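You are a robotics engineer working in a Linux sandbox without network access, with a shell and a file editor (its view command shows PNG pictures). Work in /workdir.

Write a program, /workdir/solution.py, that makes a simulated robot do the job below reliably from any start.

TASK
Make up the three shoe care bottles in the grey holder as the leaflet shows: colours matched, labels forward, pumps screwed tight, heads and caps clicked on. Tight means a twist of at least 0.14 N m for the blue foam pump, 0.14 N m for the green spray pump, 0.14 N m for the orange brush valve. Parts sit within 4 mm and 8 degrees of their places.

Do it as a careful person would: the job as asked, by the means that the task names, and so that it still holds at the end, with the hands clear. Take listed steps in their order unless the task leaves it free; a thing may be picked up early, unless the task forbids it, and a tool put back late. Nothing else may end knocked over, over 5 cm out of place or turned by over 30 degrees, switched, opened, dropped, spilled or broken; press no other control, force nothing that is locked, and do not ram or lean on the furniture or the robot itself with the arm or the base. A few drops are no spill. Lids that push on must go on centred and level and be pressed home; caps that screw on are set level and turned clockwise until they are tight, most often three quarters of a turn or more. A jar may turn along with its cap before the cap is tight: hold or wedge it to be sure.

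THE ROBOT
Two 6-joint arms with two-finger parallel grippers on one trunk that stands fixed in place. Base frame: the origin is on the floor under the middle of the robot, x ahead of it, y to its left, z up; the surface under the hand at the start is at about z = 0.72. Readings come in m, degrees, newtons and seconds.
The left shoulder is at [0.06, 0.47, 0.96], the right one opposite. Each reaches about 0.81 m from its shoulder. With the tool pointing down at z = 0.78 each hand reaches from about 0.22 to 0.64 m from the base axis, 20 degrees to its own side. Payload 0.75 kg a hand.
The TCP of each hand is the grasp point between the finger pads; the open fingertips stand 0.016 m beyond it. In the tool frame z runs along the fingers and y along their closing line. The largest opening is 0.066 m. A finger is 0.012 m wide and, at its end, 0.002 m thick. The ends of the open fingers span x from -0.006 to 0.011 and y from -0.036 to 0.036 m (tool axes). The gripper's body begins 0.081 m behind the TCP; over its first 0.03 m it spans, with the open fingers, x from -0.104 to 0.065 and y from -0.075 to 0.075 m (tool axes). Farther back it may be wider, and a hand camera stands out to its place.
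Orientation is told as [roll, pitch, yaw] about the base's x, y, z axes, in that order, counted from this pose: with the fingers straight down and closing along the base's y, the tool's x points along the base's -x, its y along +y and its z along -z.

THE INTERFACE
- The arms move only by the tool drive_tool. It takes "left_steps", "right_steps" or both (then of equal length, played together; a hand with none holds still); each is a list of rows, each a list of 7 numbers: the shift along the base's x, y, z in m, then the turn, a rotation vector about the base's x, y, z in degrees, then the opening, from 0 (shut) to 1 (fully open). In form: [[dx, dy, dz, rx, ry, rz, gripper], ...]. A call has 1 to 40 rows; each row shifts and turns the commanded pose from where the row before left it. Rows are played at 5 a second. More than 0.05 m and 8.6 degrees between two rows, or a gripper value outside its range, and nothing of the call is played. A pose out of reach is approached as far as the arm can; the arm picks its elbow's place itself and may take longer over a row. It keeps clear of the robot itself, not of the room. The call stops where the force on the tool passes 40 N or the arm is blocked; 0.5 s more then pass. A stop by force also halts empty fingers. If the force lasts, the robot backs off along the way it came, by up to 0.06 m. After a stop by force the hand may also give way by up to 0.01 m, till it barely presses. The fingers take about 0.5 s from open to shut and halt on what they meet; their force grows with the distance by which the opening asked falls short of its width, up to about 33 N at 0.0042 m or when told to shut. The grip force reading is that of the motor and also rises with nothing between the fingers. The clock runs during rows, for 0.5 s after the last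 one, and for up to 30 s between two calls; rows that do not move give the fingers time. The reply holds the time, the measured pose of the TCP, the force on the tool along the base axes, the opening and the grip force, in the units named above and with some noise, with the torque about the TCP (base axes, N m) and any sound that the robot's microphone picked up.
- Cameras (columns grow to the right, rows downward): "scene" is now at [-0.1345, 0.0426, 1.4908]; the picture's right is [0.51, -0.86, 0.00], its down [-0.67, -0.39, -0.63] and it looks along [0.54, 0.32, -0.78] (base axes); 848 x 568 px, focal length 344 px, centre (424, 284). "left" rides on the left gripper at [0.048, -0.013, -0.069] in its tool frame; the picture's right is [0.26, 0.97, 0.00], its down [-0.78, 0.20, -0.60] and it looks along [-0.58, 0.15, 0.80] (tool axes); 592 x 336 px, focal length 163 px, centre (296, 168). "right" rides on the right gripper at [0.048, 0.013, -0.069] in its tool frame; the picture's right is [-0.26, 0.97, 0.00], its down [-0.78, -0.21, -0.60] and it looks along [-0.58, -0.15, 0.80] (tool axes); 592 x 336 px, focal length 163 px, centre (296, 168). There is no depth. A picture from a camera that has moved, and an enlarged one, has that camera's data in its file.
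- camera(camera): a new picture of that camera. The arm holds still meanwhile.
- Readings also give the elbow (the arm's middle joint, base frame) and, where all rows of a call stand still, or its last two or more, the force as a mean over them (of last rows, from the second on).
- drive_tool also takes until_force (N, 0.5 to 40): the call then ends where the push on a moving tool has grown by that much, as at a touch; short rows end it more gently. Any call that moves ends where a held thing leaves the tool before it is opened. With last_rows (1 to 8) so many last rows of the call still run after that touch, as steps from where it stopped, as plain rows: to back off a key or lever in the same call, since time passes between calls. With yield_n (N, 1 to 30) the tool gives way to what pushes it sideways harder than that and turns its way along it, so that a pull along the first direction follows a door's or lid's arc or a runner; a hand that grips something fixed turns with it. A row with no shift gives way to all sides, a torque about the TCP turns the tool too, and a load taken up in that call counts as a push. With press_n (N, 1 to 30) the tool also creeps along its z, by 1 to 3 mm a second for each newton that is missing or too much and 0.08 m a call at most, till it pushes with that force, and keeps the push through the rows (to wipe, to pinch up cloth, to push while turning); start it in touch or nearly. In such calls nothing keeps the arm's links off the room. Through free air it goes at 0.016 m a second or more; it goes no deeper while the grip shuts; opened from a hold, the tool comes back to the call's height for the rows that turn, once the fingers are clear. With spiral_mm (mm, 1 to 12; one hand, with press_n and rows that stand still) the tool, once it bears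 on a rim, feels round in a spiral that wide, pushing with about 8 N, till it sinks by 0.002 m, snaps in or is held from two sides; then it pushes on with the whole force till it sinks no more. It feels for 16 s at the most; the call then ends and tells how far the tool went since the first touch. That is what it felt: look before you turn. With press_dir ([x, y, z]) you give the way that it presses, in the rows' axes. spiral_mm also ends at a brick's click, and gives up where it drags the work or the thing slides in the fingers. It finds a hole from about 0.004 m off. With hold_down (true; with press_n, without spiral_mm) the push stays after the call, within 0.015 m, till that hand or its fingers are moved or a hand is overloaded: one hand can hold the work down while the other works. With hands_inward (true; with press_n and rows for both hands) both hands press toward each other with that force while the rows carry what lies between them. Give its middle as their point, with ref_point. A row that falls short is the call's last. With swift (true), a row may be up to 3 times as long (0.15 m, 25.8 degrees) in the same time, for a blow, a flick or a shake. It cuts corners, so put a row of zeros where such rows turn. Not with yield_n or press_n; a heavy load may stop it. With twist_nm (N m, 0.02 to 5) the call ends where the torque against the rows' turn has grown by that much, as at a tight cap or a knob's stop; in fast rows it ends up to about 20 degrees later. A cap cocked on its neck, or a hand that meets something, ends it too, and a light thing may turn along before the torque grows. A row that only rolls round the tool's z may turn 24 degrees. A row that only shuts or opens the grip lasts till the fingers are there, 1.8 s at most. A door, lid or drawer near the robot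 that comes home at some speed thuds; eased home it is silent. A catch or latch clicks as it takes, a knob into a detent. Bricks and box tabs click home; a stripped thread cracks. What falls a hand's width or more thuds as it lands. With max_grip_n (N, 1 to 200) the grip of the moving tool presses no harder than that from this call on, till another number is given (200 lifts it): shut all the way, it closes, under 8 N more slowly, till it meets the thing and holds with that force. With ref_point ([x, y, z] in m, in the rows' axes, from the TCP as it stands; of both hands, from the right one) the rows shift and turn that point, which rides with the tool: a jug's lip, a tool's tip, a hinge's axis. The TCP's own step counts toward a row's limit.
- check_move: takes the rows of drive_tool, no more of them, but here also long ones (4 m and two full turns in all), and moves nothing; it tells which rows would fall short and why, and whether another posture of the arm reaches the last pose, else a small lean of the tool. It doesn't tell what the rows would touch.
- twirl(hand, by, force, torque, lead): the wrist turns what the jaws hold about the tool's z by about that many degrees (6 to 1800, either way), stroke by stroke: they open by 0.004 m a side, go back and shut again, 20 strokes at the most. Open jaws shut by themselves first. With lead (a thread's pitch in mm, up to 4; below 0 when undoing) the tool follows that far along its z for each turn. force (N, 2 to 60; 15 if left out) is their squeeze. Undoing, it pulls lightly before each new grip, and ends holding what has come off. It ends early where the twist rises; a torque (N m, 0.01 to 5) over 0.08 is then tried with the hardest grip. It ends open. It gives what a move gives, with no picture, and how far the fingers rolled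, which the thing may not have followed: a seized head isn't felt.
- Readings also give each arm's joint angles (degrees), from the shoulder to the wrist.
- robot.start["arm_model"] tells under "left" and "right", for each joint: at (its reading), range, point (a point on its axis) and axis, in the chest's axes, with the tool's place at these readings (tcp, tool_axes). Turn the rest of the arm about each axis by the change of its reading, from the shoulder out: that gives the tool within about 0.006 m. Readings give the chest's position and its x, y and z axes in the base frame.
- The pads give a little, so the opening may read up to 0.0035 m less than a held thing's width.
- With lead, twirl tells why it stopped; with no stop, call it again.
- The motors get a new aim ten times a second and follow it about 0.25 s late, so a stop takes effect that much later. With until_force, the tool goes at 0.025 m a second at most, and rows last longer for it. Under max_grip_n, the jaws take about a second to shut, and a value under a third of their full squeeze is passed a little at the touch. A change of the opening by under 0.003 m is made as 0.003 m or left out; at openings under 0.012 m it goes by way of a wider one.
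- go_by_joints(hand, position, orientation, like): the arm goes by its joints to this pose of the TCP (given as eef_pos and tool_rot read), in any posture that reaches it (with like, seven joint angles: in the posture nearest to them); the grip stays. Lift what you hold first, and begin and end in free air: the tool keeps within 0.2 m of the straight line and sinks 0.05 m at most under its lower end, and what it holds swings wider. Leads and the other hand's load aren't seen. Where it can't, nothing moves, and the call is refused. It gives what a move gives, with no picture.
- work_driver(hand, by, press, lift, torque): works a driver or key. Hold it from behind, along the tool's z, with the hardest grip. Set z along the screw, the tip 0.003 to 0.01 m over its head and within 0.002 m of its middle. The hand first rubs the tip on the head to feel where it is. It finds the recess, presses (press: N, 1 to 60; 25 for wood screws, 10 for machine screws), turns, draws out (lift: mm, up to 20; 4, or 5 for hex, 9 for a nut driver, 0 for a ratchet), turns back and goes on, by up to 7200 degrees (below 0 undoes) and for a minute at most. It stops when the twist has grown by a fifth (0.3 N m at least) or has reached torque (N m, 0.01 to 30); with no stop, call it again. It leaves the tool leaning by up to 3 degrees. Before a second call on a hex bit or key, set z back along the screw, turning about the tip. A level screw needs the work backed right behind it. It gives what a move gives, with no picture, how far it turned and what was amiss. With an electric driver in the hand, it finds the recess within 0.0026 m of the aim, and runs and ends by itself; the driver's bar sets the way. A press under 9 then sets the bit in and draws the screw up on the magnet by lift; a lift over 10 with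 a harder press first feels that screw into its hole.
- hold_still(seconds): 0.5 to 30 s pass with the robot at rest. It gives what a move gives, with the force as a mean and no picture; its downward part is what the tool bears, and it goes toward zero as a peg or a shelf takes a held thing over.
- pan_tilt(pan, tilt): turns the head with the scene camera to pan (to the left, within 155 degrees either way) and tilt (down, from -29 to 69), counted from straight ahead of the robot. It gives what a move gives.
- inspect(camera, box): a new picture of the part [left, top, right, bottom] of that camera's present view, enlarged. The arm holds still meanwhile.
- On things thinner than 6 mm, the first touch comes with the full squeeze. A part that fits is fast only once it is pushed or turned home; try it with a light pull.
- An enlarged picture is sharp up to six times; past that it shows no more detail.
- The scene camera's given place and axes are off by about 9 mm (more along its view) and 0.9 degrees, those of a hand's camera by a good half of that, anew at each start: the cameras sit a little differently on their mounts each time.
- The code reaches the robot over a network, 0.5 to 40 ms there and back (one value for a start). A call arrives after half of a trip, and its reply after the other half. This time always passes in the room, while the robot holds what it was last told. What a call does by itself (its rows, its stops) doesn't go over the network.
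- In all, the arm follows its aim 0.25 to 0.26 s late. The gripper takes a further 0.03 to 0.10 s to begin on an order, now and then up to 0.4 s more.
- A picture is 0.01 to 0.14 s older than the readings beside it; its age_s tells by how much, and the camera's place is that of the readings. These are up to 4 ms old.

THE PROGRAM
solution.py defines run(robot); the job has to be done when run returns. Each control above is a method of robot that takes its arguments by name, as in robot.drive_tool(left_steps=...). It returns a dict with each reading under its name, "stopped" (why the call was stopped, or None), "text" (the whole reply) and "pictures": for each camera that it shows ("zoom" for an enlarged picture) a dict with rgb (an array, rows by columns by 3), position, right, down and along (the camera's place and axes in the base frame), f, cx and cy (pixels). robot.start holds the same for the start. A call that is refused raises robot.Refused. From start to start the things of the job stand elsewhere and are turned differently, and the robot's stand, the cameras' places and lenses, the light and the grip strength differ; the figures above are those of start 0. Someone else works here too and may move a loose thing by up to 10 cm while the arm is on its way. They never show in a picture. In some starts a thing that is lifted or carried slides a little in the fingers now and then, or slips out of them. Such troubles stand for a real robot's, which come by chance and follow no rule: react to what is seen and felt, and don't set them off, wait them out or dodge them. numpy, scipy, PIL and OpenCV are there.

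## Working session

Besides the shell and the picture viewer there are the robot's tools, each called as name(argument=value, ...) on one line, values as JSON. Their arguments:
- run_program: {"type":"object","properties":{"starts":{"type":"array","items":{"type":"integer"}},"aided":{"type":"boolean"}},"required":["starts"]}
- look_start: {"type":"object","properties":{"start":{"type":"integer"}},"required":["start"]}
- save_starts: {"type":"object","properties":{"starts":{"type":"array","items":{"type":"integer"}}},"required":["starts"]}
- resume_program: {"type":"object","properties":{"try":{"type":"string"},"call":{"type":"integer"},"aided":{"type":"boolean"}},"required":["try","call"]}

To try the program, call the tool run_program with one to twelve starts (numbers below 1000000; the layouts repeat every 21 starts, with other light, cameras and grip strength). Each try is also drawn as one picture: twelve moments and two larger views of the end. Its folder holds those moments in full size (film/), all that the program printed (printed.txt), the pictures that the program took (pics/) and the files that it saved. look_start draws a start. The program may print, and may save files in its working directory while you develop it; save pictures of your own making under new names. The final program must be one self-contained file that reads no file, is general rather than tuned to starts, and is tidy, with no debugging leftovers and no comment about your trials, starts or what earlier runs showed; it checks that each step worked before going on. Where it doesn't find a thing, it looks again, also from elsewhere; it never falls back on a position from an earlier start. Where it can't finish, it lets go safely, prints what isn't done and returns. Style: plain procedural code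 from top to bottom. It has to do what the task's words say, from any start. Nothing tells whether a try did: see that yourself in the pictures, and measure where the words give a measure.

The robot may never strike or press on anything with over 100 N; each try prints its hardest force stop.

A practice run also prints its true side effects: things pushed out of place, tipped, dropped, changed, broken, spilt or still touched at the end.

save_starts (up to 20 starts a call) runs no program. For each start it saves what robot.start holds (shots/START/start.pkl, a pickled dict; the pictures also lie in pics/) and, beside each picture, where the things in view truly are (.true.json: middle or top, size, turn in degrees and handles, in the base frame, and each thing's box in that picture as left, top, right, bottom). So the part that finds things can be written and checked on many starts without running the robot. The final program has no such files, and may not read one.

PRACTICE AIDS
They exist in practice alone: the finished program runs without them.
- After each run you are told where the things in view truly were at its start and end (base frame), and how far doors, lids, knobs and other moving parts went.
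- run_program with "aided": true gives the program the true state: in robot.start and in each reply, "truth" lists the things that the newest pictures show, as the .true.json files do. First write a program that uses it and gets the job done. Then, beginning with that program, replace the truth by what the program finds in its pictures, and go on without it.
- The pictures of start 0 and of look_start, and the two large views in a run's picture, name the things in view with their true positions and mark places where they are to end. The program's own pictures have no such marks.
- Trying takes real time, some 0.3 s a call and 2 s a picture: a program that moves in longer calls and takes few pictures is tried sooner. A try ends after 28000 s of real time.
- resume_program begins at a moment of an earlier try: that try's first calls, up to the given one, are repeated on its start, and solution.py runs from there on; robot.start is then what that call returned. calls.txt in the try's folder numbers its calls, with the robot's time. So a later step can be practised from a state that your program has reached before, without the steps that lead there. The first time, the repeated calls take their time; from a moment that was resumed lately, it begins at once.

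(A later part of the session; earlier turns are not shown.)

```bash
cd /workdir; ls; ls -la src src_v1; wc -l src/*.py
```

```text
__pycache__
build.py
cal1.py
cal2.py
cal3.py
cal4.pkl
cal5.py
cal6.py
cal7.py
cal8.py
debug.py
dev.py
dimfit.py
e_.py
ed.py
exp1.py
exp10.py
exp11.py
exp12.py
exp13.py
exp2.py
exp3.py
exp4.py
exp5.py
exp6.py
exp7.py
exp8.py
exp9.py
exph.py
fr1.py
fr2.py
fr3.py
fr4.py
layouts.pkl
mock.py
mont.py
ortho.py
pics
runs
shots
solution.py
src
src_v1
start0
summ.py
sv1.py
t1.py
t10.py
t11.py
t12.py
t13.py
t14.py
t15.py
t16.py
t17.py
t18.py
t19.py
t2.py
t20.py
t3.py
t4.py
t5.py
t6.py
t7.py
t8.py
t9.py
v
xlib.py
src:
total 116
drwxr-xr-x  2 agent agent  4096 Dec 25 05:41 .
drwxr-xr-x 10 agent agent  4096 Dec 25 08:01 ..
-rw-r--r--  1 agent agent  2872 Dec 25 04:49 a_base.py
-rw-r--r--  1 agent agent  5838 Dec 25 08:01 b_shapes.py
-rw-r--r--  1 agent agent 14337 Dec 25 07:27 c_vision.py
-rw-r--r--  1 agent agent 11831 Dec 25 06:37 d_arms.py
-rw-r--r--  1 agent agent 15230 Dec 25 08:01 e_look.py
-rw-r--r--  1 agent agent 28020 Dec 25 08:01 f_plan.py
-rw-r--r--  1 agent agent  8531 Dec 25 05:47 g_move.py
-rw-r--r--  1 agent agent  8497 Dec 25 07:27 h_handle.py

src_v1:
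total 104
drwxr-xr-x  2 agent agent  4096 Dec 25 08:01 .
drwxr-xr-x 10 agent agent  4096 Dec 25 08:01 ..
-rw-r--r--  1 agent agent  2872 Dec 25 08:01 a_base.py
-rw-r--r--  1 agent agent  6193 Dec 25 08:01 b_shapes.py
-rw-r--r--  1 agent agent 14337 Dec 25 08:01 c_vision.py
-rw-r--r--  1 agent agent 11831 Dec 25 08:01 d_arms.py
-rw-r--r--  1 agent agent 15329 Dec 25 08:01 e_look.py
-rw-r--r--  1 agent agent 13908 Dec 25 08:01 f_plan.py
-rw-r--r--  1 agent agent  8531 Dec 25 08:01 g_move.py
-rw-r--r--  1 agent agent  8497 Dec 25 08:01 h_handle.py
  100 src/a_base.py
  109 src/b_shapes.py
  286 src/c_vision.py
  237 src/d_arms.py
  306 src/e_look.py
  502 src/f_plan.py
  170 src/g_move.py
  154 src/h_handle.py
 1864 total
```

```bash
cd /workdir; cat src/a_base.py src/b_shapes.py
```

```text
"""Makes up the three shoe care bottles in the grey holder, in the leaflet's order."""
import itertools

import cv2
import numpy as np
from scipy.spatial import ConvexHull
from scipy.spatial.transform import Rotation

MM = 0.001
DEG = np.pi / 180
UP = np.array([0.0, 0.0, 1.0])
TABLE_Z = 0.72
COLOURS = ("blue", "green", "orange")


class Record:
    """A plain set of named fields."""

    def __init__(self, **fields):
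        vars(self).update(fields)


# ---------------------------------------------------------------- poses

def unit(v):
    return v / np.maximum(np.linalg.norm(v, axis=-1, keepdims=True), 1e-12)


def turn(vector):
    """Rotation matrix of a rotation vector."""
    return cv2.Rodrigues(np.asarray(vector, float))[0]


def turn_vector(matrix):
    return Rotation.from_matrix(matrix).as_rotvec()


def about(axis, angles):
    """Rotation matrices about the x (0), y (1) or z (2) axis."""
    angles = np.asarray(angles, float)
    i, j = (axis + 1) % 3, (axis + 2) % 3
    matrix = np.zeros(angles.shape + (3, 3))
    matrix[..., axis, axis] = 1
    matrix[..., i, i] = matrix[..., j, j] = np.cos(angles)
    matrix[..., j, i] = np.sin(angles)
    matrix[..., i, j] = -np.sin(angles)
    return matrix


def frame(position=(0, 0, 0), axes=np.eye(3)):
    """A pose, or a stack of poses, as 4 x 4 matrices."""
    position, axes = np.asarray(position, float), np.asarray(axes, float)
    pose = np.zeros(np.broadcast_shapes(position.shape[:-1], axes.shape[:-2]) + (4, 4))
    pose[..., :3, :3], pose[..., :3, 3], pose[..., 3, 3] = axes, position, 1
    return pose


def inverse(pose):
    axes = np.swapaxes(pose[..., :3, :3], -1, -2)
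    return frame(-(axes @ pose[..., :3, 3:])[..., 0], axes)


def carry(pose, points):
    """Points given in a pose's own axes, in the axes in which the pose is given."""
    points = np.asarray(points, float)
    if points.ndim == 1:
        return pose[..., :3, :3] @ points + pose[..., :3, 3]
    return points @ np.swapaxes(pose[..., :3, :3], -1, -2) + pose[..., None, :3, 3]


def motion(twist, pivot):
    """The motion that turns about the pivot by twist[3:] and shifts it by twist[:3]."""
    axes = turn(twist[3:])
    return frame(pivot + twist[:3] - axes @ pivot, axes)


def twist_between(start, end):
    return np.r_[end[:3, 3] - start[:3, 3], turn_vector(end[:3, :3] @ start[:3, :3].T)]


def shifted(pose, shift):
    return frame(pose[..., :3, 3] + shift, pose[..., :3, :3])


def angle_between(a, b):
    return np.arccos(np.clip(np.sum(unit(a) * unit(b), axis=-1), -1, 1))


def swing(a, b):
    """The least rotation that takes direction a to direction b."""
    return turn(unit(np.cross(a, b) + [1e-9, 0, 0]) * angle_between(a, b))


def heading(direction):
    return np.arctan2(direction[..., 1], direction[..., 0])


def wrap(angle):
    return (angle + np.pi) % (2 * np.pi) - np.pi


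# ---------------------------------------------------------------- shapes
# A shape is a few convex solids and flat marks. Its tone tells how each shows in a picture.
# Sizes are in mm; z runs up a part's axis, and labels face -x.

def ring(z, radius, count=40):
    angles = np.arange(count) * 2 * np.pi / count
    return np.c_[radius * np.cos(angles), radius * np.sin(angles), np.full(count, z)]


def solid(points, tone=None, coarse=None):
    points = np.asarray(points, float) * MM
    hull = ConvexHull(points if coarse is None else np.asarray(coarse, float) * MM)
    middle = (points.max(0) + points.min(0)) / 2
    return Record(points=points, tone=tone, planes=np.unique(hull.equations.round(6), axis=0),
                  middle=middle, radius=np.linalg.norm(points - middle, axis=1).max())


def drum(z0, z1, radius, tone=None, bevel=0.4, radius0=None):
    """A cylinder or cone round the z axis, with its upper rim bevelled."""
    radius0 = radius0 or radius
    rings = [ring(z0, radius0), ring(z1 - bevel, radius), ring(z1, radius - bevel)]
    return solid(np.vstack(rings), tone, np.vstack([ring(z0, radius0, 16), ring(z1, radius, 16)]))


def block(low, high, tone=None):
    corners = np.array(list(itertools.product(*zip(low, high))), float)
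    edges = [corners + (corners[::-1] - corners) * (np.arange(3) == axis) * part
             for axis in range(3) for part in (0, 0.2, 0.4)]
    return solid(np.vstack(edges), tone, corners)


def rounded_square(z, half, rounding, count=24):
    points = ring(z, rounding, count) @ about(2, np.pi / count)
    return points + np.sign(points) * (half - rounding, half - rounding, 0)


def mark(points, normal, tone):
    return Record(points=np.asarray(points, float) * MM, normal=np.array(normal, float), tone=tone)


def panel(x, y0, y1, z0, z1, tone):
    return mark([(x, y0, z0), (x, y1, z0), (x, y1, z1), (x, y0, z1)], (-1, 0, 0), tone)


def square_mark(x, y, half_x, half_y, z, tone):
    return mark([(x + a * half_x, y + b * half_y, z) for a, b in ((1, 1), (1, -1), (-1, -1), (-1, 1))], UP, tone)


def shape_of(kind, colour=None):
    """The solids and marks of a thing. A pump's origin is in the mouth of its collar, the others' at their foot."""
    if kind == "bottle":
        rings = [rounded_square(z, half, 4.7) for z, half in ((0, 19.4), (1.5, 20.9), (85.6, 20.9), (87, 19.5))]
        coarse = [rounded_square(z, 21, 4, 8) for z in (0, 87)]
        return ([solid(np.vstack(rings), colour, np.vstack(coarse)), drum(87, 101.7, 11.7, colour, 1.0)],
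                [mark(ring(101.7, 9.5), UP, "dark")])
    if kind == "pump":
        valve = np.vstack([ring(2, 6.4), ring(-14.3, 6.4), ring(-20.2, 3.0)])
        return [drum(0, 18.1, 17.6, colour, 0.8), drum(16, 26, 14, colour, 0.8), drum(24, 39.8, 3, "white"),
                solid(valve, "white", valve[::4]), drum(-64, -18, 2.2, "white")], []
    if kind == "head":
        bristles = [drum(12.5, 22, 9)] if colour == "orange" else []
        return [drum(0, 12.5 if bristles else 17.9, 10.3, colour, 1.5)] + bristles, [mark(ring(0, 3.4), -UP, "dark")]
    if kind == "cap":
        return [drum(0, 40, 17.2, colour, 1.5)], [mark(ring(0, 14.8), -UP, "dark")]
    if kind == "holder":
        labels = [panel(-35.8, y - 31.3, y + 31.3, 10, 30.8, name) for name, y in zip(COLOURS, (75, 0, -75))]
        pockets = [square_mark(0, y, 21.65, 21.65, 37.5, "dark") for y in (75, 0, -75)]
        return [block((-35.8, -114.8, 0), (36, 114.8, 39), "dark"), block((-12, -135, 0), (12, 135, 7))], labels + pockets
    holes = [mark(ring(74, 7.3) + (x, 0, 0), UP, "dark") for x in (-68, 0, 68)]
    return ([block((-100, -22, 0), (100, 22, 74.8)), block((-100, -30, 0), (100, 30, 3))],
            holes + [square_mark(0, 0, 100, 22, 74.8, "light")])


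def thing(kind, colour=None, pose=None, solids=None):
    solids, marks = shape_of(kind, colour) if solids is None else (solids, [])
    return Record(kind=kind, colour=colour, name=f"{colour} {kind}" if colour else kind,
                  solids=solids, marks=marks, pose=pose, fitted=False)


def corners(centre, half):
    return centre + np.array(list(itertools.product((-1, 1), repeat=3))) * half


def swollen(points, margin, tone=None):
    points = np.vstack([corners(point, margin) for point in np.asarray(points, float)])
    return solid(points[ConvexHull(points).vertices], tone)


def finger_shape(width, margin=0.0):
    """Both fingers in the tool's axes: the tapered ends, which can be fitted, and the rest."""
    sections = [(16.5, -1.75, 8.2, 1.5), (-19.5, -14.7, 15, 18.1), (-33, -20.5, 21, 24.5), (-45, -26, 28, 27), (-70, -20, 20, 27)]
    solids = []
    for side in (-1, 1):
        points = [(x, side * (width / MM / 2 + y), z) for z, low, high, outer in sections
                  for x in (low, high) for y in (0.1 * (16 - z), outer)]
        solids += [swollen(points[:8], margin, None if margin else "dark"), swollen(points[4:], margin)]
    return solids


def hand_shape(side, width, margin=0.0):
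    """The fingers, their rail, the motor, the two cameras and the wrist, in the tool's axes."""
    rail = np.vstack([corners((0, 0, -83), (20, 76, 13)), corners((0, 0, -93), (30, 35, 4))])
    motor = np.vstack([corners((-13, 0, -113), (26, 23, 18)), corners((-32, 0, -90), (7, 15, 8))])
    far_camera = [(x, y, z) for x, z in ((-103, -94), (-111, -117), (-74, -134), (-39, -130), (-39, -112)) for y in (-22, 22)]
    near_camera = np.vstack([corners((53.5, -14.5 * side, -79.5), half) for half in ((11, 9, 4), (5, 10, 11))]
                            + [corners((22, -10 * side, -83), (2, 5, 4))])
    wrist = np.vstack([ring(z, radius, 8) for z, radius in ((-131, 25), (-180, 39), (-235, 39))])
    return finger_shape(width, margin) + [swollen(points, margin) for points in (rail, motor, far_camera, near_camera, wrist)]
```

```bash
cd /workdir; cat src/c_vision.py src/d_arms.py
```

```text
# ---------------------------------------------------------------- pictures and fitting

TONES = COLOURS + ("dark", "light", "white")
LEAST_STEP = np.array([0.07, 0.07, 0.07, 0.10, 0.08, 0.08])


def tone_maps(rgb):
    """For each tone, how strongly each pixel shows it, with the colour cast taken out."""
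    image = cv2.GaussianBlur(rgb.astype(np.float32) / 255, (0, 0), 0.7)
    sample = image[::4, ::4].reshape(-1, 3)
    top, low = sample.max(1), sample.min(1)
    greys = sample[(top > 0.25) & (top < 0.97) & (top - low < 0.25 * top)]
    if len(greys) > 200:
        cast = np.median(greys / greys.mean(1, keepdims=True), axis=0) / (1.025, 1.01, 0.965)
        image = image / cast.astype(np.float32)
    red, green, blue = cv2.split(image)
    top = cv2.GaussianBlur(np.maximum(np.maximum(red, green), blue), (0, 0), 5) + 0.06
    least = np.minimum(np.minimum(red, green), blue)
    light = (red + green + blue) / 3 / top
    maps = [np.minimum(blue - green, 0.67 * (blue - red)) / top,
            np.minimum(green - red, green - blue) / top,
            np.minimum(red - green, 2 * (green - blue) + 0.3 * (red - green)) / top]
    return [np.maximum(m, 0) for m in maps] + [-light, light, least / top]


def lens_of(picture):
    """A picture's camera, with its pose as read: x to the right, y down, z along the view."""
    u, _, vt = np.linalg.svd(np.c_[picture["right"], picture["down"], picture["along"]])
    return Record(pose=frame(picture["position"], u @ vt), f=picture["f"], screens=[],
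                  centre=np.array([picture["cx"], picture["cy"]]) - 0.5, size=np.array(np.shape(picture["rgb"])[1::-1]))


def make_view(picture):
    view = lens_of(picture)
    view.maps = tone_maps(np.asarray(picture["rgb"]))
    view.rgb = np.asarray(picture["rgb"])  #DBG
    return view


def project(view, points):
    local = carry(inverse(view.pose), points)
    depth = local[..., 2]
    return view.centre + view.f * local[..., :2] / np.maximum(depth, 1e-3)[..., None], depth


def rays(view, pixels):
    """Directions through the pixels, one unit long along the view."""
    flat = (np.asarray(pixels, float) - view.centre) / view.f
    return np.concatenate([flat, np.ones(flat.shape[:-1] + (1,))], -1) @ view.pose[:3, :3].T


def on_level(view, pixels, z):
    ray = rays(view, pixels)
    return view.pose[:3, 3] + ray * ((z - view.pose[2, 3]) / np.minimum(ray[..., 2], -1e-6))[..., None]


def in_picture(view, pixels, border=2):
    return np.all((pixels >= border) & (pixels < view.size - border), axis=-1)


def read_map(image, pixels):
    flat = pixels.reshape(-1, 2).astype(np.float32)
    padded = np.zeros((-(-len(flat) // 1024) * 1024 or 1024, 2), np.float32)
    padded[:len(flat)] = flat
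    values = cv2.remap(image, padded.reshape(-1, 1024, 2), None, cv2.INTER_LINEAR, borderMode=cv2.BORDER_REPLICATE)
    return values.ravel()[:len(flat)].reshape(pixels.shape[:-1])


def ray_depths(origin, directions, body, piece):
    """Where each ray enters a solid; infinity if it misses."""
    into = inverse(body.pose)
    start, local = carry(into, origin), directions @ into[:3, :3].T
    depths = np.full(len(local), np.inf)
    offset = piece.middle - start
    near = np.flatnonzero(np.sum(np.cross(unit(local), offset) ** 2, axis=1) < piece.radius ** 2)
    if len(near):
        rate = local[near] @ piece.planes[:, :3].T
        cross = -(piece.planes[:, :3] @ start + piece.planes[:, 3]) / np.where(rate == 0, 1e-12, rate)
        enter = np.where(rate < 0, cross, -np.inf).max(1)
        leave = np.where(rate >= 0, cross, np.inf).min(1)
        hit = (enter < leave) & (leave > 0)
        depths[near[hit]] = enter[hit]
    return depths


def outline(view, points, count):
    """Samples round the outline of a convex set of points: places, pixels, outward normals."""
    pixels, depth = project(view, points)
    keep = depth > 0.012
    points, pixels, depth = points[keep], pixels[keep], depth[keep]
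    if len(points) < 3 or np.any(pixels.max(0) < 0) or np.any(pixels.min(0) > view.size):
        return None
    a = cv2.convexHull(pixels.astype(np.float32), returnPoints=False).ravel()
    b = np.roll(a, -1)
    sides = pixels[b] - pixels[a]
    lengths = np.linalg.norm(sides, axis=1) + 1e-9
    ends = np.cumsum(lengths)
    step = np.clip(ends[-1] / count, 2.0, 12.0)
    along = np.arange(step / 2, ends[-1], step)
    k = np.searchsorted(ends, along)
    part = 1 - (ends[k] - along) / lengths[k]
    a, b = a[k], b[k]
    share = part * depth[a] / (part * depth[a] + (1 - part) * depth[b])
    places = points[a] + share[:, None] * (points[b] - points[a])
    normals = sides[k][:, ::-1] * (1, -1) / lengths[k, None]
    spots = pixels[a] + part[:, None] * sides[k]
    keep = in_picture(view, spots, 4)
    return (places[keep], spots[keep], normals[keep]) if keep.any() else None


def visible_edges(view, bodies, others):
    """The bodies' edges that should show in the view, given everything that can hide them."""
    eye = view.pose[:3, 3]
    found, pieces = [], []
    for index, body in enumerate(bodies):
        facing = [m for m in body.marks
                  if unit(carry(inverse(body.pose), eye) - m.points.mean(0)) @ m.normal > 0.2]
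        for piece in [s for s in body.solids if s.tone] + facing:
            samples = outline(view, carry(body.pose, piece.points), 70)
            if samples is not None:
                tags = (index, TONES.index(piece.tone), len(pieces), hasattr(piece, "normal"))
                found.append(np.c_[samples[0], samples[1], samples[2], np.tile(tags, (len(samples[0]), 1))])
                pieces.append(piece)
    table = np.vstack(found) if found else np.zeros((0, 11))
    owner, tone, source, flat = table[:, 7:].T.astype(int)
    pixels, normals = table[:, 3:5], table[:, 5:7]
    depth = np.tile(project(view, table[:, :3])[1], 2)
    probes = rays(view, np.vstack([pixels + 2.5 * normals, pixels - 1.5 * normals]))
    hidden = np.zeros(len(probes), bool)
    behind, behind_tone = np.full(len(probes), np.inf), np.full(len(probes), -1)
    numbers = {piece: k for k, piece in enumerate(pieces)}
    for body in bodies + [b for b in others + view.screens if b not in bodies]:
        own_mark = np.tile((flat == 1) & np.array([b is body for b in bodies])[owner], 2)
        for piece in body.solids:
            hits = ray_depths(eye, probes, body, piece)
            hits[(np.tile(source, 2) == numbers.get(piece, -1)) | own_mark] = np.inf
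            hidden |= hits < depth - 0.3 * MM
            nearer = hits < behind
            behind[nearer], behind_tone[nearer] = hits[nearer], TONES.index(piece.tone) if piece.tone else -1
    count = len(table)
    keep = ~hidden[:count] & ~hidden[count:] & (behind_tone[:count] != tone)
    visible_edges.pieces = [pieces[k] for k in source[keep]]  #DBG
    return Record(places=table[keep, :3], normals=normals[keep], owner=owner[keep], tone=tone[keep])


def edge_steps(view, tone, inner, outer):
    """How well the pairs of pixels look like the two sides of an edge of each tone, from 0 up."""
    steps = np.zeros(inner.shape[:-1], np.float32)
    for k in np.unique(tone):
        inside, outside = read_map(view.maps[k], inner[tone == k]), read_map(view.maps[k], outer[tone == k])
        step = (inside - outside) / LEAST_STEP[k]
        steps[tone == k] = step * (outside < 0.8 * inside) if k < len(COLOURS) else step
    return np.maximum(steps, 0)


def match_edges(view, pixels, normals, tone, reach):
    """For each expected edge, how far along its normal the picture shows it (nan: not at all)."""
    reach = np.maximum(reach, 2.5)[:, None]
    offsets = np.linspace(-1, 1, 33) * reach
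    gap = np.maximum(1.25, reach / 10)
    line = pixels[:, None] + offsets[..., None] * normals[:, None]
    across, along = (gap * normals)[:, None], (normals[:, ::-1] * (1, -1))[:, None]
    steps = sum(edge_steps(view, tone, line - across + s * along, line + across + s * along) for s in (-0.7, 0.7)) / 2
    before, here, after = steps[:, :-2], steps[:, 1:-1], steps[:, 2:]
    peaks = (here >= before) & (here > after) & (here > 0.5) & in_picture(view, line[:, 1:-1])
    merit = peaks * np.minimum(here, 3) ** 0.7 * np.exp(-(offsets[:, 1:-1] / reach) ** 2)
    rows, best = np.arange(len(pixels)), merit.argmax(1)
    a, b, c = before[rows, best], here[rows, best], after[rows, best]
    found = offsets[rows, best + 1] + (a - c) / np.minimum(a - 2 * b + c, -1e-6) * reach[:, 0] / 32
    return np.where(merit[rows, best] > 0, found, np.nan)


def likely(shift_mm, turn_deg, axes=np.eye(3)):
    """The covariance of a motion, from how far along and about each axis it is likely to go."""
    both = np.kron(np.eye(2), axes)
    sigma = np.r_[np.broadcast_to(shift_mm, 3) * MM, np.broadcast_to(turn_deg, 3) * DEG] + 1e-6
    return both * sigma ** 2 @ both.T


def mover(members, pivot, spread):
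    """Views or bodies that may move as one."""
    return Record(members=members, pivot=np.array(pivot, float), twist=np.zeros(6), spread=spread)


def edge_residuals(view, bodies, others, reach_mm):
    edges = visible_edges(view, bodies, others)
    edges.pixels, edges.depth = project(view, edges.places)
    edges.scale = view.f * MM / np.maximum(edges.depth, 0.05)
    edges.miss = match_edges(view, edges.pixels, edges.normals, edges.tone, reach_mm * edges.scale)
    return edges


def fit(views, bodies, others, movers, reaches):
    """Moves the movers till the bodies' edges lie on those in the views.

    Each mover is left with its twist and the covariance that remains. Returns, per body, how many
    edge samples should show and how many do.
    """
    starts = {member: member.pose for mv in movers for member in mv.members}
    prior = np.zeros((6 * len(movers),) * 2)
    for k, mv in enumerate(movers):
        prior[6 * k:6 * k + 6, 6 * k:6 * k + 6] = np.linalg.inv(mv.spread)
    twist, normal = np.ravel([mv.twist for mv in movers]), prior

    def apply_twists():
        for member, pose in starts.items():
            member.pose = pose
        for k, mv in enumerate(movers):
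            mv.twist = twist[6 * k:6 * k + 6]
            for member in mv.members:
                member.pose = motion(mv.twist, mv.pivot) @ member.pose

    apply_twists()
    for reach in reaches:
        rows, misses, noise, gate = [], [], [], []
        for view in views:
            edges = edge_residuals(view, bodies, others, reach)
            seen = ~np.isnan(edges.miss)
            flat = np.sum(edges.normals * (edges.pixels - view.centre), axis=1) / view.f
            pull = np.c_[edges.normals, -flat] @ view.pose[:3, :3].T * (view.f / edges.depth)[:, None]
            jacobian = np.zeros((len(pull), len(prior)))
            for k, mv in enumerate(movers):
                moves = np.array([body in mv.members for body in bodies], float)[edges.owner]
                moves -= view in mv.members
                lever = edges.places - mv.pivot - mv.twist[:3]
                jacobian[:, 6 * k:6 * k + 6] = np.c_[pull, np.cross(lever, pull)] * moves[:, None]
            rows.append(jacobian[seen])
            misses.append(edges.miss[seen])
            noise.append((np.hypot(1.0, 0.5 * edges.scale) * np.where(edges.tone < 3, 1, 1.6))[seen])
            gate.append(np.maximum(0.7, 0.3 * reach * edges.scale)[seen])
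        rows, misses, noise, gate = map(np.concatenate, (rows, misses, noise, gate))
        step = np.zeros(len(prior))
        for widen in (3, 2, 1.4, 1, 1):
            weight = 1 / (1 + ((misses - rows @ step) / (gate * widen)) ** 2) ** 2 / np.maximum(noise, gate) ** 2
            normal = prior + rows.T * weight @ rows
            step = np.linalg.solve(normal, rows.T * weight @ misses - prior @ twist)
        twist += step
        apply_twists()
    expected, agreed = np.zeros(len(bodies)), np.zeros(len(bodies))
    for view in views:
        edges = edge_residuals(view, bodies, others, 1.5)
        good = np.abs(np.nan_to_num(edges.miss, nan=99)) < np.maximum(1.25, 0.8 * edges.scale)
        expected += np.bincount(edges.owner, minlength=len(bodies))
        agreed += np.bincount(edges.owner[good], minlength=len(bodies))
    for k, mv in enumerate(movers):
        mv.remains = np.linalg.inv(normal)[6 * k:6 * k + 6, 6 * k:6 * k + 6]
    return Record(expected=expected, agreed=agreed, share=agreed / np.maximum(expected, 1))


def motion_scores(view, edges, motions, blur):
    """Scores each of the motions by how well the moved edges lie on the picture's, within a blur in pixels."""
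    if not len(edges.places):
        return np.zeros(len(motions))
    pick = slice(None, None, len(edges.places) // 250 + 1)
    pixels = project(view, carry(motions, edges.places[pick]))[0].swapaxes(0, 1)
    across = blur * edges.normals[pick, None]
    steps = edge_steps(view, edges.tone[pick], pixels - across, pixels + across)
    return np.mean(np.minimum(steps, np.where(edges.tone[pick] < 3, 3, 2)[:, None]) * in_picture(view, pixels), axis=0)


def search(views, bodies, others, spread, pivot, reach_mm):
    """The motion, within a spread, that best lays the bodies on the pictures."""
    draws, twist = np.random.default_rng(0).normal(size=(2000, 6)) @ np.linalg.cholesky(spread).T, np.zeros(6)
    sights = [(view, visible_edges(view, bodies, others)) for view in views]
    for scale, share in ((1.3, 1), (0.45, 0.7), (0.15, 0.4)):
        twists, scores = twist + scale * draws, np.zeros(len(draws))
        axes = Rotation.from_rotvec(twists[:, 3:]).as_matrix()
        motions = frame(pivot + twists[:, :3] - axes @ pivot, axes)
        for view, edges in sights:
            if len(edges.places):
                blur = share * reach_mm * MM * view.f / np.median(project(view, edges.places)[1])
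                scores += len(edges.places) * motion_scores(view, edges, motions, max(blur, 1.5))
        twist = twists[scores.argmax()] if scores.any() else twist
    return twist


def clear_sight(view, points, bodies):
    """Which of the points the camera sees, with none of the bodies in the way."""
    pixels, depth = project(view, points)
    seen = in_picture(view, pixels, 4) & (depth > 0.03)
    eye = view.pose[:3, 3]
    for body in bodies + view.screens:
        for piece in body.solids:
            seen[seen] = ray_depths(eye, points[seen] - eye, body, piece) > 0.995
    return seen


# ---------------------------------------------------------------- the arms
# Joint angles are waist, shoulder, elbow, forearm roll, wrist pitch and wrist roll. "Read" poses
# are those that the motors report; "true" ones have the calibration applied.

UPPER_ARM, FOREARM, HAND_LENGTH, ELBOW_BEND = np.hypot(0.3, 0.06), 0.3, 0.2, np.arctan2(0.06, 0.3)
WRIST_TO_TOOL = np.array([[0, 0, 1.0], [0, 1, 0], [-1, 0, 0]])
JOINT_LOW = np.array([-110, -90, 36, -160, 14, -165]) * DEG
JOINT_HIGH = np.array([110, 66, 165, 160, 120, 165]) * DEG
STIFFNESS = np.array([43, 265, 227, 10, 37, 10.0])
SAG = np.array([0, 0.15, 0.2, 0.3, 0, 0]) * DEG
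FRICTION = np.array([0.2, 0.15, 0.2, 0.13, 0.08, 0.25]) * DEG
LOAD_FRICTION = np.array([0, 0.09, 0.085, 0, 0, 0]) * DEG
JERK = np.array([0.05, 0.08, 0.09, 0.13, 0.24, 0.12]) * DEG
FULL_OPENING = 0.066
FELL_SHORT = "the arm fell short"

# The calibration: joint zeros, joint flex per N m, the arm's base, the camera's mount, a local rest.
ZEROS, FLEX, BASE, MOUNT, LOCAL = (slice(k, k + 6) for k in range(0, 30, 6))
CALIBRATION_SIGMA = np.r_[np.full(6, 2.0 * DEG), np.array([0, 0.15, 0.6, 0.6, 0.8, 0]) * DEG,
                          np.array([14, 14, 3]) * MM, np.array([0.15, 0.15, 1.2]) * DEG,
                          np.full(3, 6 * MM), np.full(3, 0.45 * DEG), np.full(3, 1.0 * MM), np.full(3, 0.25 * DEG)]


def read_tool(reply, name):
    roll, pitch, yaw = np.array(reply[name + "_tool_rot"]) * DEG
    return frame(reply[name + "_eef_pos"], about(2, yaw) @ about(1, pitch) @ about(0, roll) @ np.diag([-1.0, 1, -1]))


def make_arm(start, name, side):
    lens = lens_of(start["pictures"][name])
    arm = Record(name=name, side=side, shoulder=np.array([0.06, 0.47 * side, 0.96]), lens=lens,
                 mount=inverse(read_tool(start, name)) @ lens.pose, looked_from=np.zeros(6),
                 state=np.zeros(30), spread=np.diag(CALIBRATION_SIGMA ** 2 + 1e-14),
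                 friction=np.ones(6), servo_spread=np.tile(np.diag([(0.4 * DEG) ** 2, 0.3 ** 2]), (6, 1, 1)),
                 opening=FULL_OPENING, load=None, in_hand=None)
    arm.aim = dead_band(arm, joints_for(arm, read_tool(start, name)))[0]
    return arm


def other_arm(cell, arm):
    return cell.arms[arm is cell.arms[0]]


def links(arm, q):
    """The tool's read pose, with each joint's place and axis, at joint angles q."""
    waist = about(2, q[..., 0])
    elbow = arm.shoulder + (waist @ about(1, q[..., 1] + ELBOW_BEND))[..., 2] * UPPER_ARM
    forearm = waist @ about(1, q[..., 1] + q[..., 2] - np.pi / 2)
    wrist = elbow + forearm[..., 0] * FOREARM
    rolled = forearm @ about(0, q[..., 3])
    hand = rolled @ about(1, q[..., 4])
    shoulder = arm.shoulder + 0 * elbow
    return Record(tool=frame(wrist + hand[..., 0] * HAND_LENGTH, hand @ about(0, q[..., 5]) @ WRIST_TO_TOOL),
                  places=np.stack([shoulder, shoulder, elbow, wrist, wrist, wrist], -2),
                  axes=np.stack([waist[..., 2], waist[..., 1], waist[..., 1], forearm[..., 0], rolled[..., 1], hand[..., 0]], -2))


def joints_for(arm, tool):
    """The joint angles that give a read pose; the elbow is straight where that is out of reach."""
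    wrist = tool[..., :3, 3] - tool[..., :3, 2] * HAND_LENGTH - arm.shoulder
    cosine = (np.sum(wrist ** 2, -1) - UPPER_ARM ** 2 - FOREARM ** 2) / (2 * UPPER_ARM * FOREARM)
    bend = np.arccos(np.clip(cosine, -1, 1))
    lean = (np.arctan2(np.hypot(wrist[..., 0], wrist[..., 1]), wrist[..., 2])
            - np.arctan2(FOREARM * np.sin(bend), UPPER_ARM + FOREARM * np.cos(bend)))
    forearm = about(2, heading(wrist)) @ about(1, lean + bend - np.pi / 2)
    rest = np.swapaxes(forearm, -1, -2) @ tool[..., :3, :3] @ WRIST_TO_TOOL.T
    return np.stack([heading(wrist), lean - ELBOW_BEND, bend + ELBOW_BEND,
                     np.arctan2(rest[..., 1, 0], -rest[..., 2, 0]), np.arccos(np.clip(rest[..., 0, 0], -1, 1)),
                     np.arctan2(rest[..., 0, 1], rest[..., 0, 2])], -1)


def joint_room(q):
    return np.minimum(q - JOINT_LOW, JOINT_HIGH - q).min(-1)


def joint_loads(chain, point, force):
    """The torques on the joints from a force at a point of the hand."""
    return np.sum(np.cross(point[..., None, :] - chain.places, np.asarray(force)[..., None, :]) * chain.axes, -1)


def weight_loads(arm, q):
    chain = links(arm, q)
    shoulder, elbow, wrist = (chain.places[..., k, :] for k in (0, 2, 3))
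    loads = joint_loads(chain, carry(chain.tool, (-0.012, 0, -0.115)), -7.4 * UP)
    loads += joint_loads(chain, (elbow + wrist) / 2, -7.4 * UP) * (np.arange(6) < 3)
    loads += joint_loads(chain, (shoulder + elbow) / 2, -7.8 * UP) * (np.arange(6) < 2)
    if arm.load is not None and arm.load.kind == "bottle":
        loads += joint_loads(chain, chain.tool[..., :3, 3], -1.2 * UP)
    return loads


def true_tool(arm, q, state=None):
    state = arm.state if state is None else state
    tool = links(arm, q + state[ZEROS] + state[FLEX] * weight_loads(arm, q)).tool
    tool = motion(state[BASE], np.array([0.45, 0, TABLE_Z])) @ tool
    return frame(tool[..., :3, 3] + state[LOCAL][:3], turn(state[LOCAL][3:]) @ tool[..., :3, :3])


def true_mount(arm, state=None):
    return motion((arm.state if state is None else state)[MOUNT], arm.mount[:3, 3]) @ arm.mount


def joints_to_reach(arm, tool):
    """The joint readings at which the tool truly has these poses."""
    tool = frame(tool[..., :3, 3] - arm.state[LOCAL][:3], turn(-arm.state[LOCAL][3:]) @ tool[..., :3, :3])
    q = joints_for(arm, inverse(motion(arm.state[BASE], np.array([0.45, 0, TABLE_Z]))) @ tool) - arm.state[ZEROS]
    return q - arm.state[FLEX] * weight_loads(arm, q - arm.state[FLEX] * weight_loads(arm, q))


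def tool_pose(position, towards=0.0, lean=0.0, roll=0.0):
    """The tool pointing down, leant out towards a heading and rolled about its own axis."""
    return frame(position, about(2, towards) @ about(1, -np.asarray(lean)) @ np.diag([-1.0, 1, -1]) @ about(2, roll))


def take_readings(cell, reply):
    for arm in cell.arms:
        arm.q = joints_for(arm, read_tool(reply, arm.name))
        arm.width = reply[arm.name + "_width"]
        arm.force, arm.torque = np.array(reply[arm.name + "_ft_force"]), np.array(reply[arm.name + "_wrist_torque"])
        place_hand(arm)
    cell.reply = reply


def place_hand(arm):
    arm.tool = true_tool(arm, arm.q)
    if arm.load is not None:
        arm.load.pose = arm.tool @ arm.in_hand


def dead_band(arm, q):
    """The aim that would hold the joints at q without friction, and how far friction lets it stray."""
    loads = weight_loads(arm, q)
    return q - SAG * loads, arm.friction * (FRICTION + LOAD_FRICTION * np.abs(loads))


def play(cell, arm, aims, openings=None, **options):
    """Sends joint aims to the arm as rows. Returns why it was stopped, if it was."""
    poses = links(arm, np.vstack([arm.aim, aims])).tool
    openings = np.broadcast_to(arm.opening if openings is None else openings, len(aims))
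    rows, reached = [], []
    for start, end, aim, opening in zip(poses, poses[1:], aims, openings):
        twist = twist_between(start, end)
        count = int(max(np.linalg.norm(twist[:3]) / 0.048, np.linalg.norm(twist[3:]) / (8.4 * DEG))) + 1
        rows += [[*map(float, np.r_[twist[:3], twist[3:] / DEG] / count), float(np.clip(opening / FULL_OPENING, 0, 1))]] * count
        reached += [aim] * count
    arm.aim, arm.opening = aims[-1], openings[-1]
    for first in range(0, len(rows), 40):
        take_readings(cell, cell.robot.drive_tool(**{arm.name + "_steps": rows[first:first + 40]}, **options))
        trace(cell, arm, "play", len(rows), options)  #DBG
        astray = np.abs(arm.q - reached[first:first + 40][-1])[:3].max() > 9 * DEG
        if cell.reply["stopped"] or astray:
            lose_aim(arm)
            return cell.reply["stopped"] or FELL_SHORT
    return None


def lose_aim(arm):
    """After a stop the aim is only known to be near the arm."""
    arm.aim = dead_band(arm, arm.q)[0]
    arm.servo_spread[:, 0, 0] += (1.0 * DEG) ** 2


def led_aims(arm, path):
    """Aims that take the joints along a path, leading each by its friction; and the last lead."""
    behind, ways = arm.q, []
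    for q in path:
        behind = np.clip(behind, q - 0.03 * DEG, q + 0.03 * DEG)
        ways.append((q - behind) / (0.03 * DEG))
    middle, band = dead_band(arm, path)
    return middle + band * ways, (band * ways)[-1]


def follow(cell, arm, path, free=True, **options):
    """Takes the joints along a path, and in free air learns their friction from where they stop.

    The aim then goes to the middle of the friction's band, where the joints do not creep.
    """
    start, path = arm.q, np.atleast_2d(path)
    aims, lead = led_aims(arm, path)
    stopped = play(cell, arm, np.vstack([aims, aims[-1], aims[-1], aims[-1] - lead]), **options)
    log('      err', ((arm.q - path[-1]) / DEG).round(2), 'way', np.sign(lead), tw(twist_between(links(arm, path[-1]).tool, links(arm, arm.q).tool))[:3], arm.friction)  #DBG
    if free and not stopped:
        driven, moved = np.abs(lead) > 0.99 * dead_band(arm, path[-1])[1], np.abs(arm.q - start)
        overshoot = np.where(driven | (moved > 0.1 * DEG), arm.q - path[-1], 0)
        overshoot -= 2 * JERK * np.sign(lead) * driven * (moved < 0.25 * np.abs(path[-1] - start))
        arm.servo_spread[:, 0, 0] += (0.6 * JERK + 0.003 * moved.max()) ** 2
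        arm.servo_spread[:, 1, 1] += (0.005 + 0.05 * moved.max()) ** 2
        rates = np.c_[np.ones(6), lead / arm.friction]
        shared = np.einsum("jab,jb->ja", arm.servo_spread, rates)
        gain = shared / (np.sum(shared * rates, 1) + JERK ** 2)[:, None] * (overshoot != 0)[:, None]
        arm.aim = arm.aim + gain[:, 0] * overshoot
        arm.friction = np.clip(arm.friction - gain[:, 1] * overshoot, 0.5, 1.8)
        arm.servo_spread -= gain[:, :, None] * shared[:, None]
    return stopped


def eased(count):
    """Fractions of a way that start and end slowly."""
    rate = np.minimum(np.minimum(np.arange(1, count + 1), 0.8 * np.arange(count, 0, -1) - 0.4), 3)
    return np.cumsum(rate) / rate.sum()


def line(start, end, step=0.01):
    """Poses along the straight way between two poses, about a step apart."""
    twist = twist_between(start, end)
    count = int(max(np.linalg.norm(twist[:3]) / step, np.linalg.norm(twist[3:]) / (5 * DEG))) + 2
    return np.array([motion(twist * part, start[:3, 3]) @ start for part in eased(count)])


def settle(cell, arm, goal, point, within, tries=8):
    """Corrects the tool till a point that rides with it is where the goal puts it, sideways above all.

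    Each joint moves in small jerks, so a correction uses only those that it needs.
    """
    weights = np.array([1, 1, 0.35, 0.02, 0.02, 0.02])
    for _ in range(tries):
        chain, place = links(arm, arm.q), carry(arm.tool, point)
        miss = np.r_[carry(goal, point) - place, twist_between(arm.tool, goal)[3:]] * weights
        if np.linalg.norm(miss) < within:
            return True
        rates = (np.c_[np.cross(chain.axes, carry(chain.tool, point) - chain.places), chain.axes] * weights).T
        options = []
        for used in list(itertools.product((0, 1), repeat=6))[1:]:
            step = np.linalg.solve((rates * used).T @ (rates * used) + 1e-4 * np.eye(6), (rates * used).T @ miss)
            options.append((np.sum((miss - rates @ step) ** 2) + 0.5 * np.sum((rates * JERK * used) ** 2) + 2e-3 * step @ step, step))
        follow(cell, arm, arm.q + min(options, key=lambda option: option[0])[1])
    return False


def move_straight(cell, arm, goal, step=0.01, **options):
    return follow(cell, arm, joints_to_reach(arm, line(arm.tool, goal, step)), **options)


def set_opening(cell, arm, opening, **options):
    play(cell, arm, np.tile(arm.aim, (4, 1)), opening, **options)
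```

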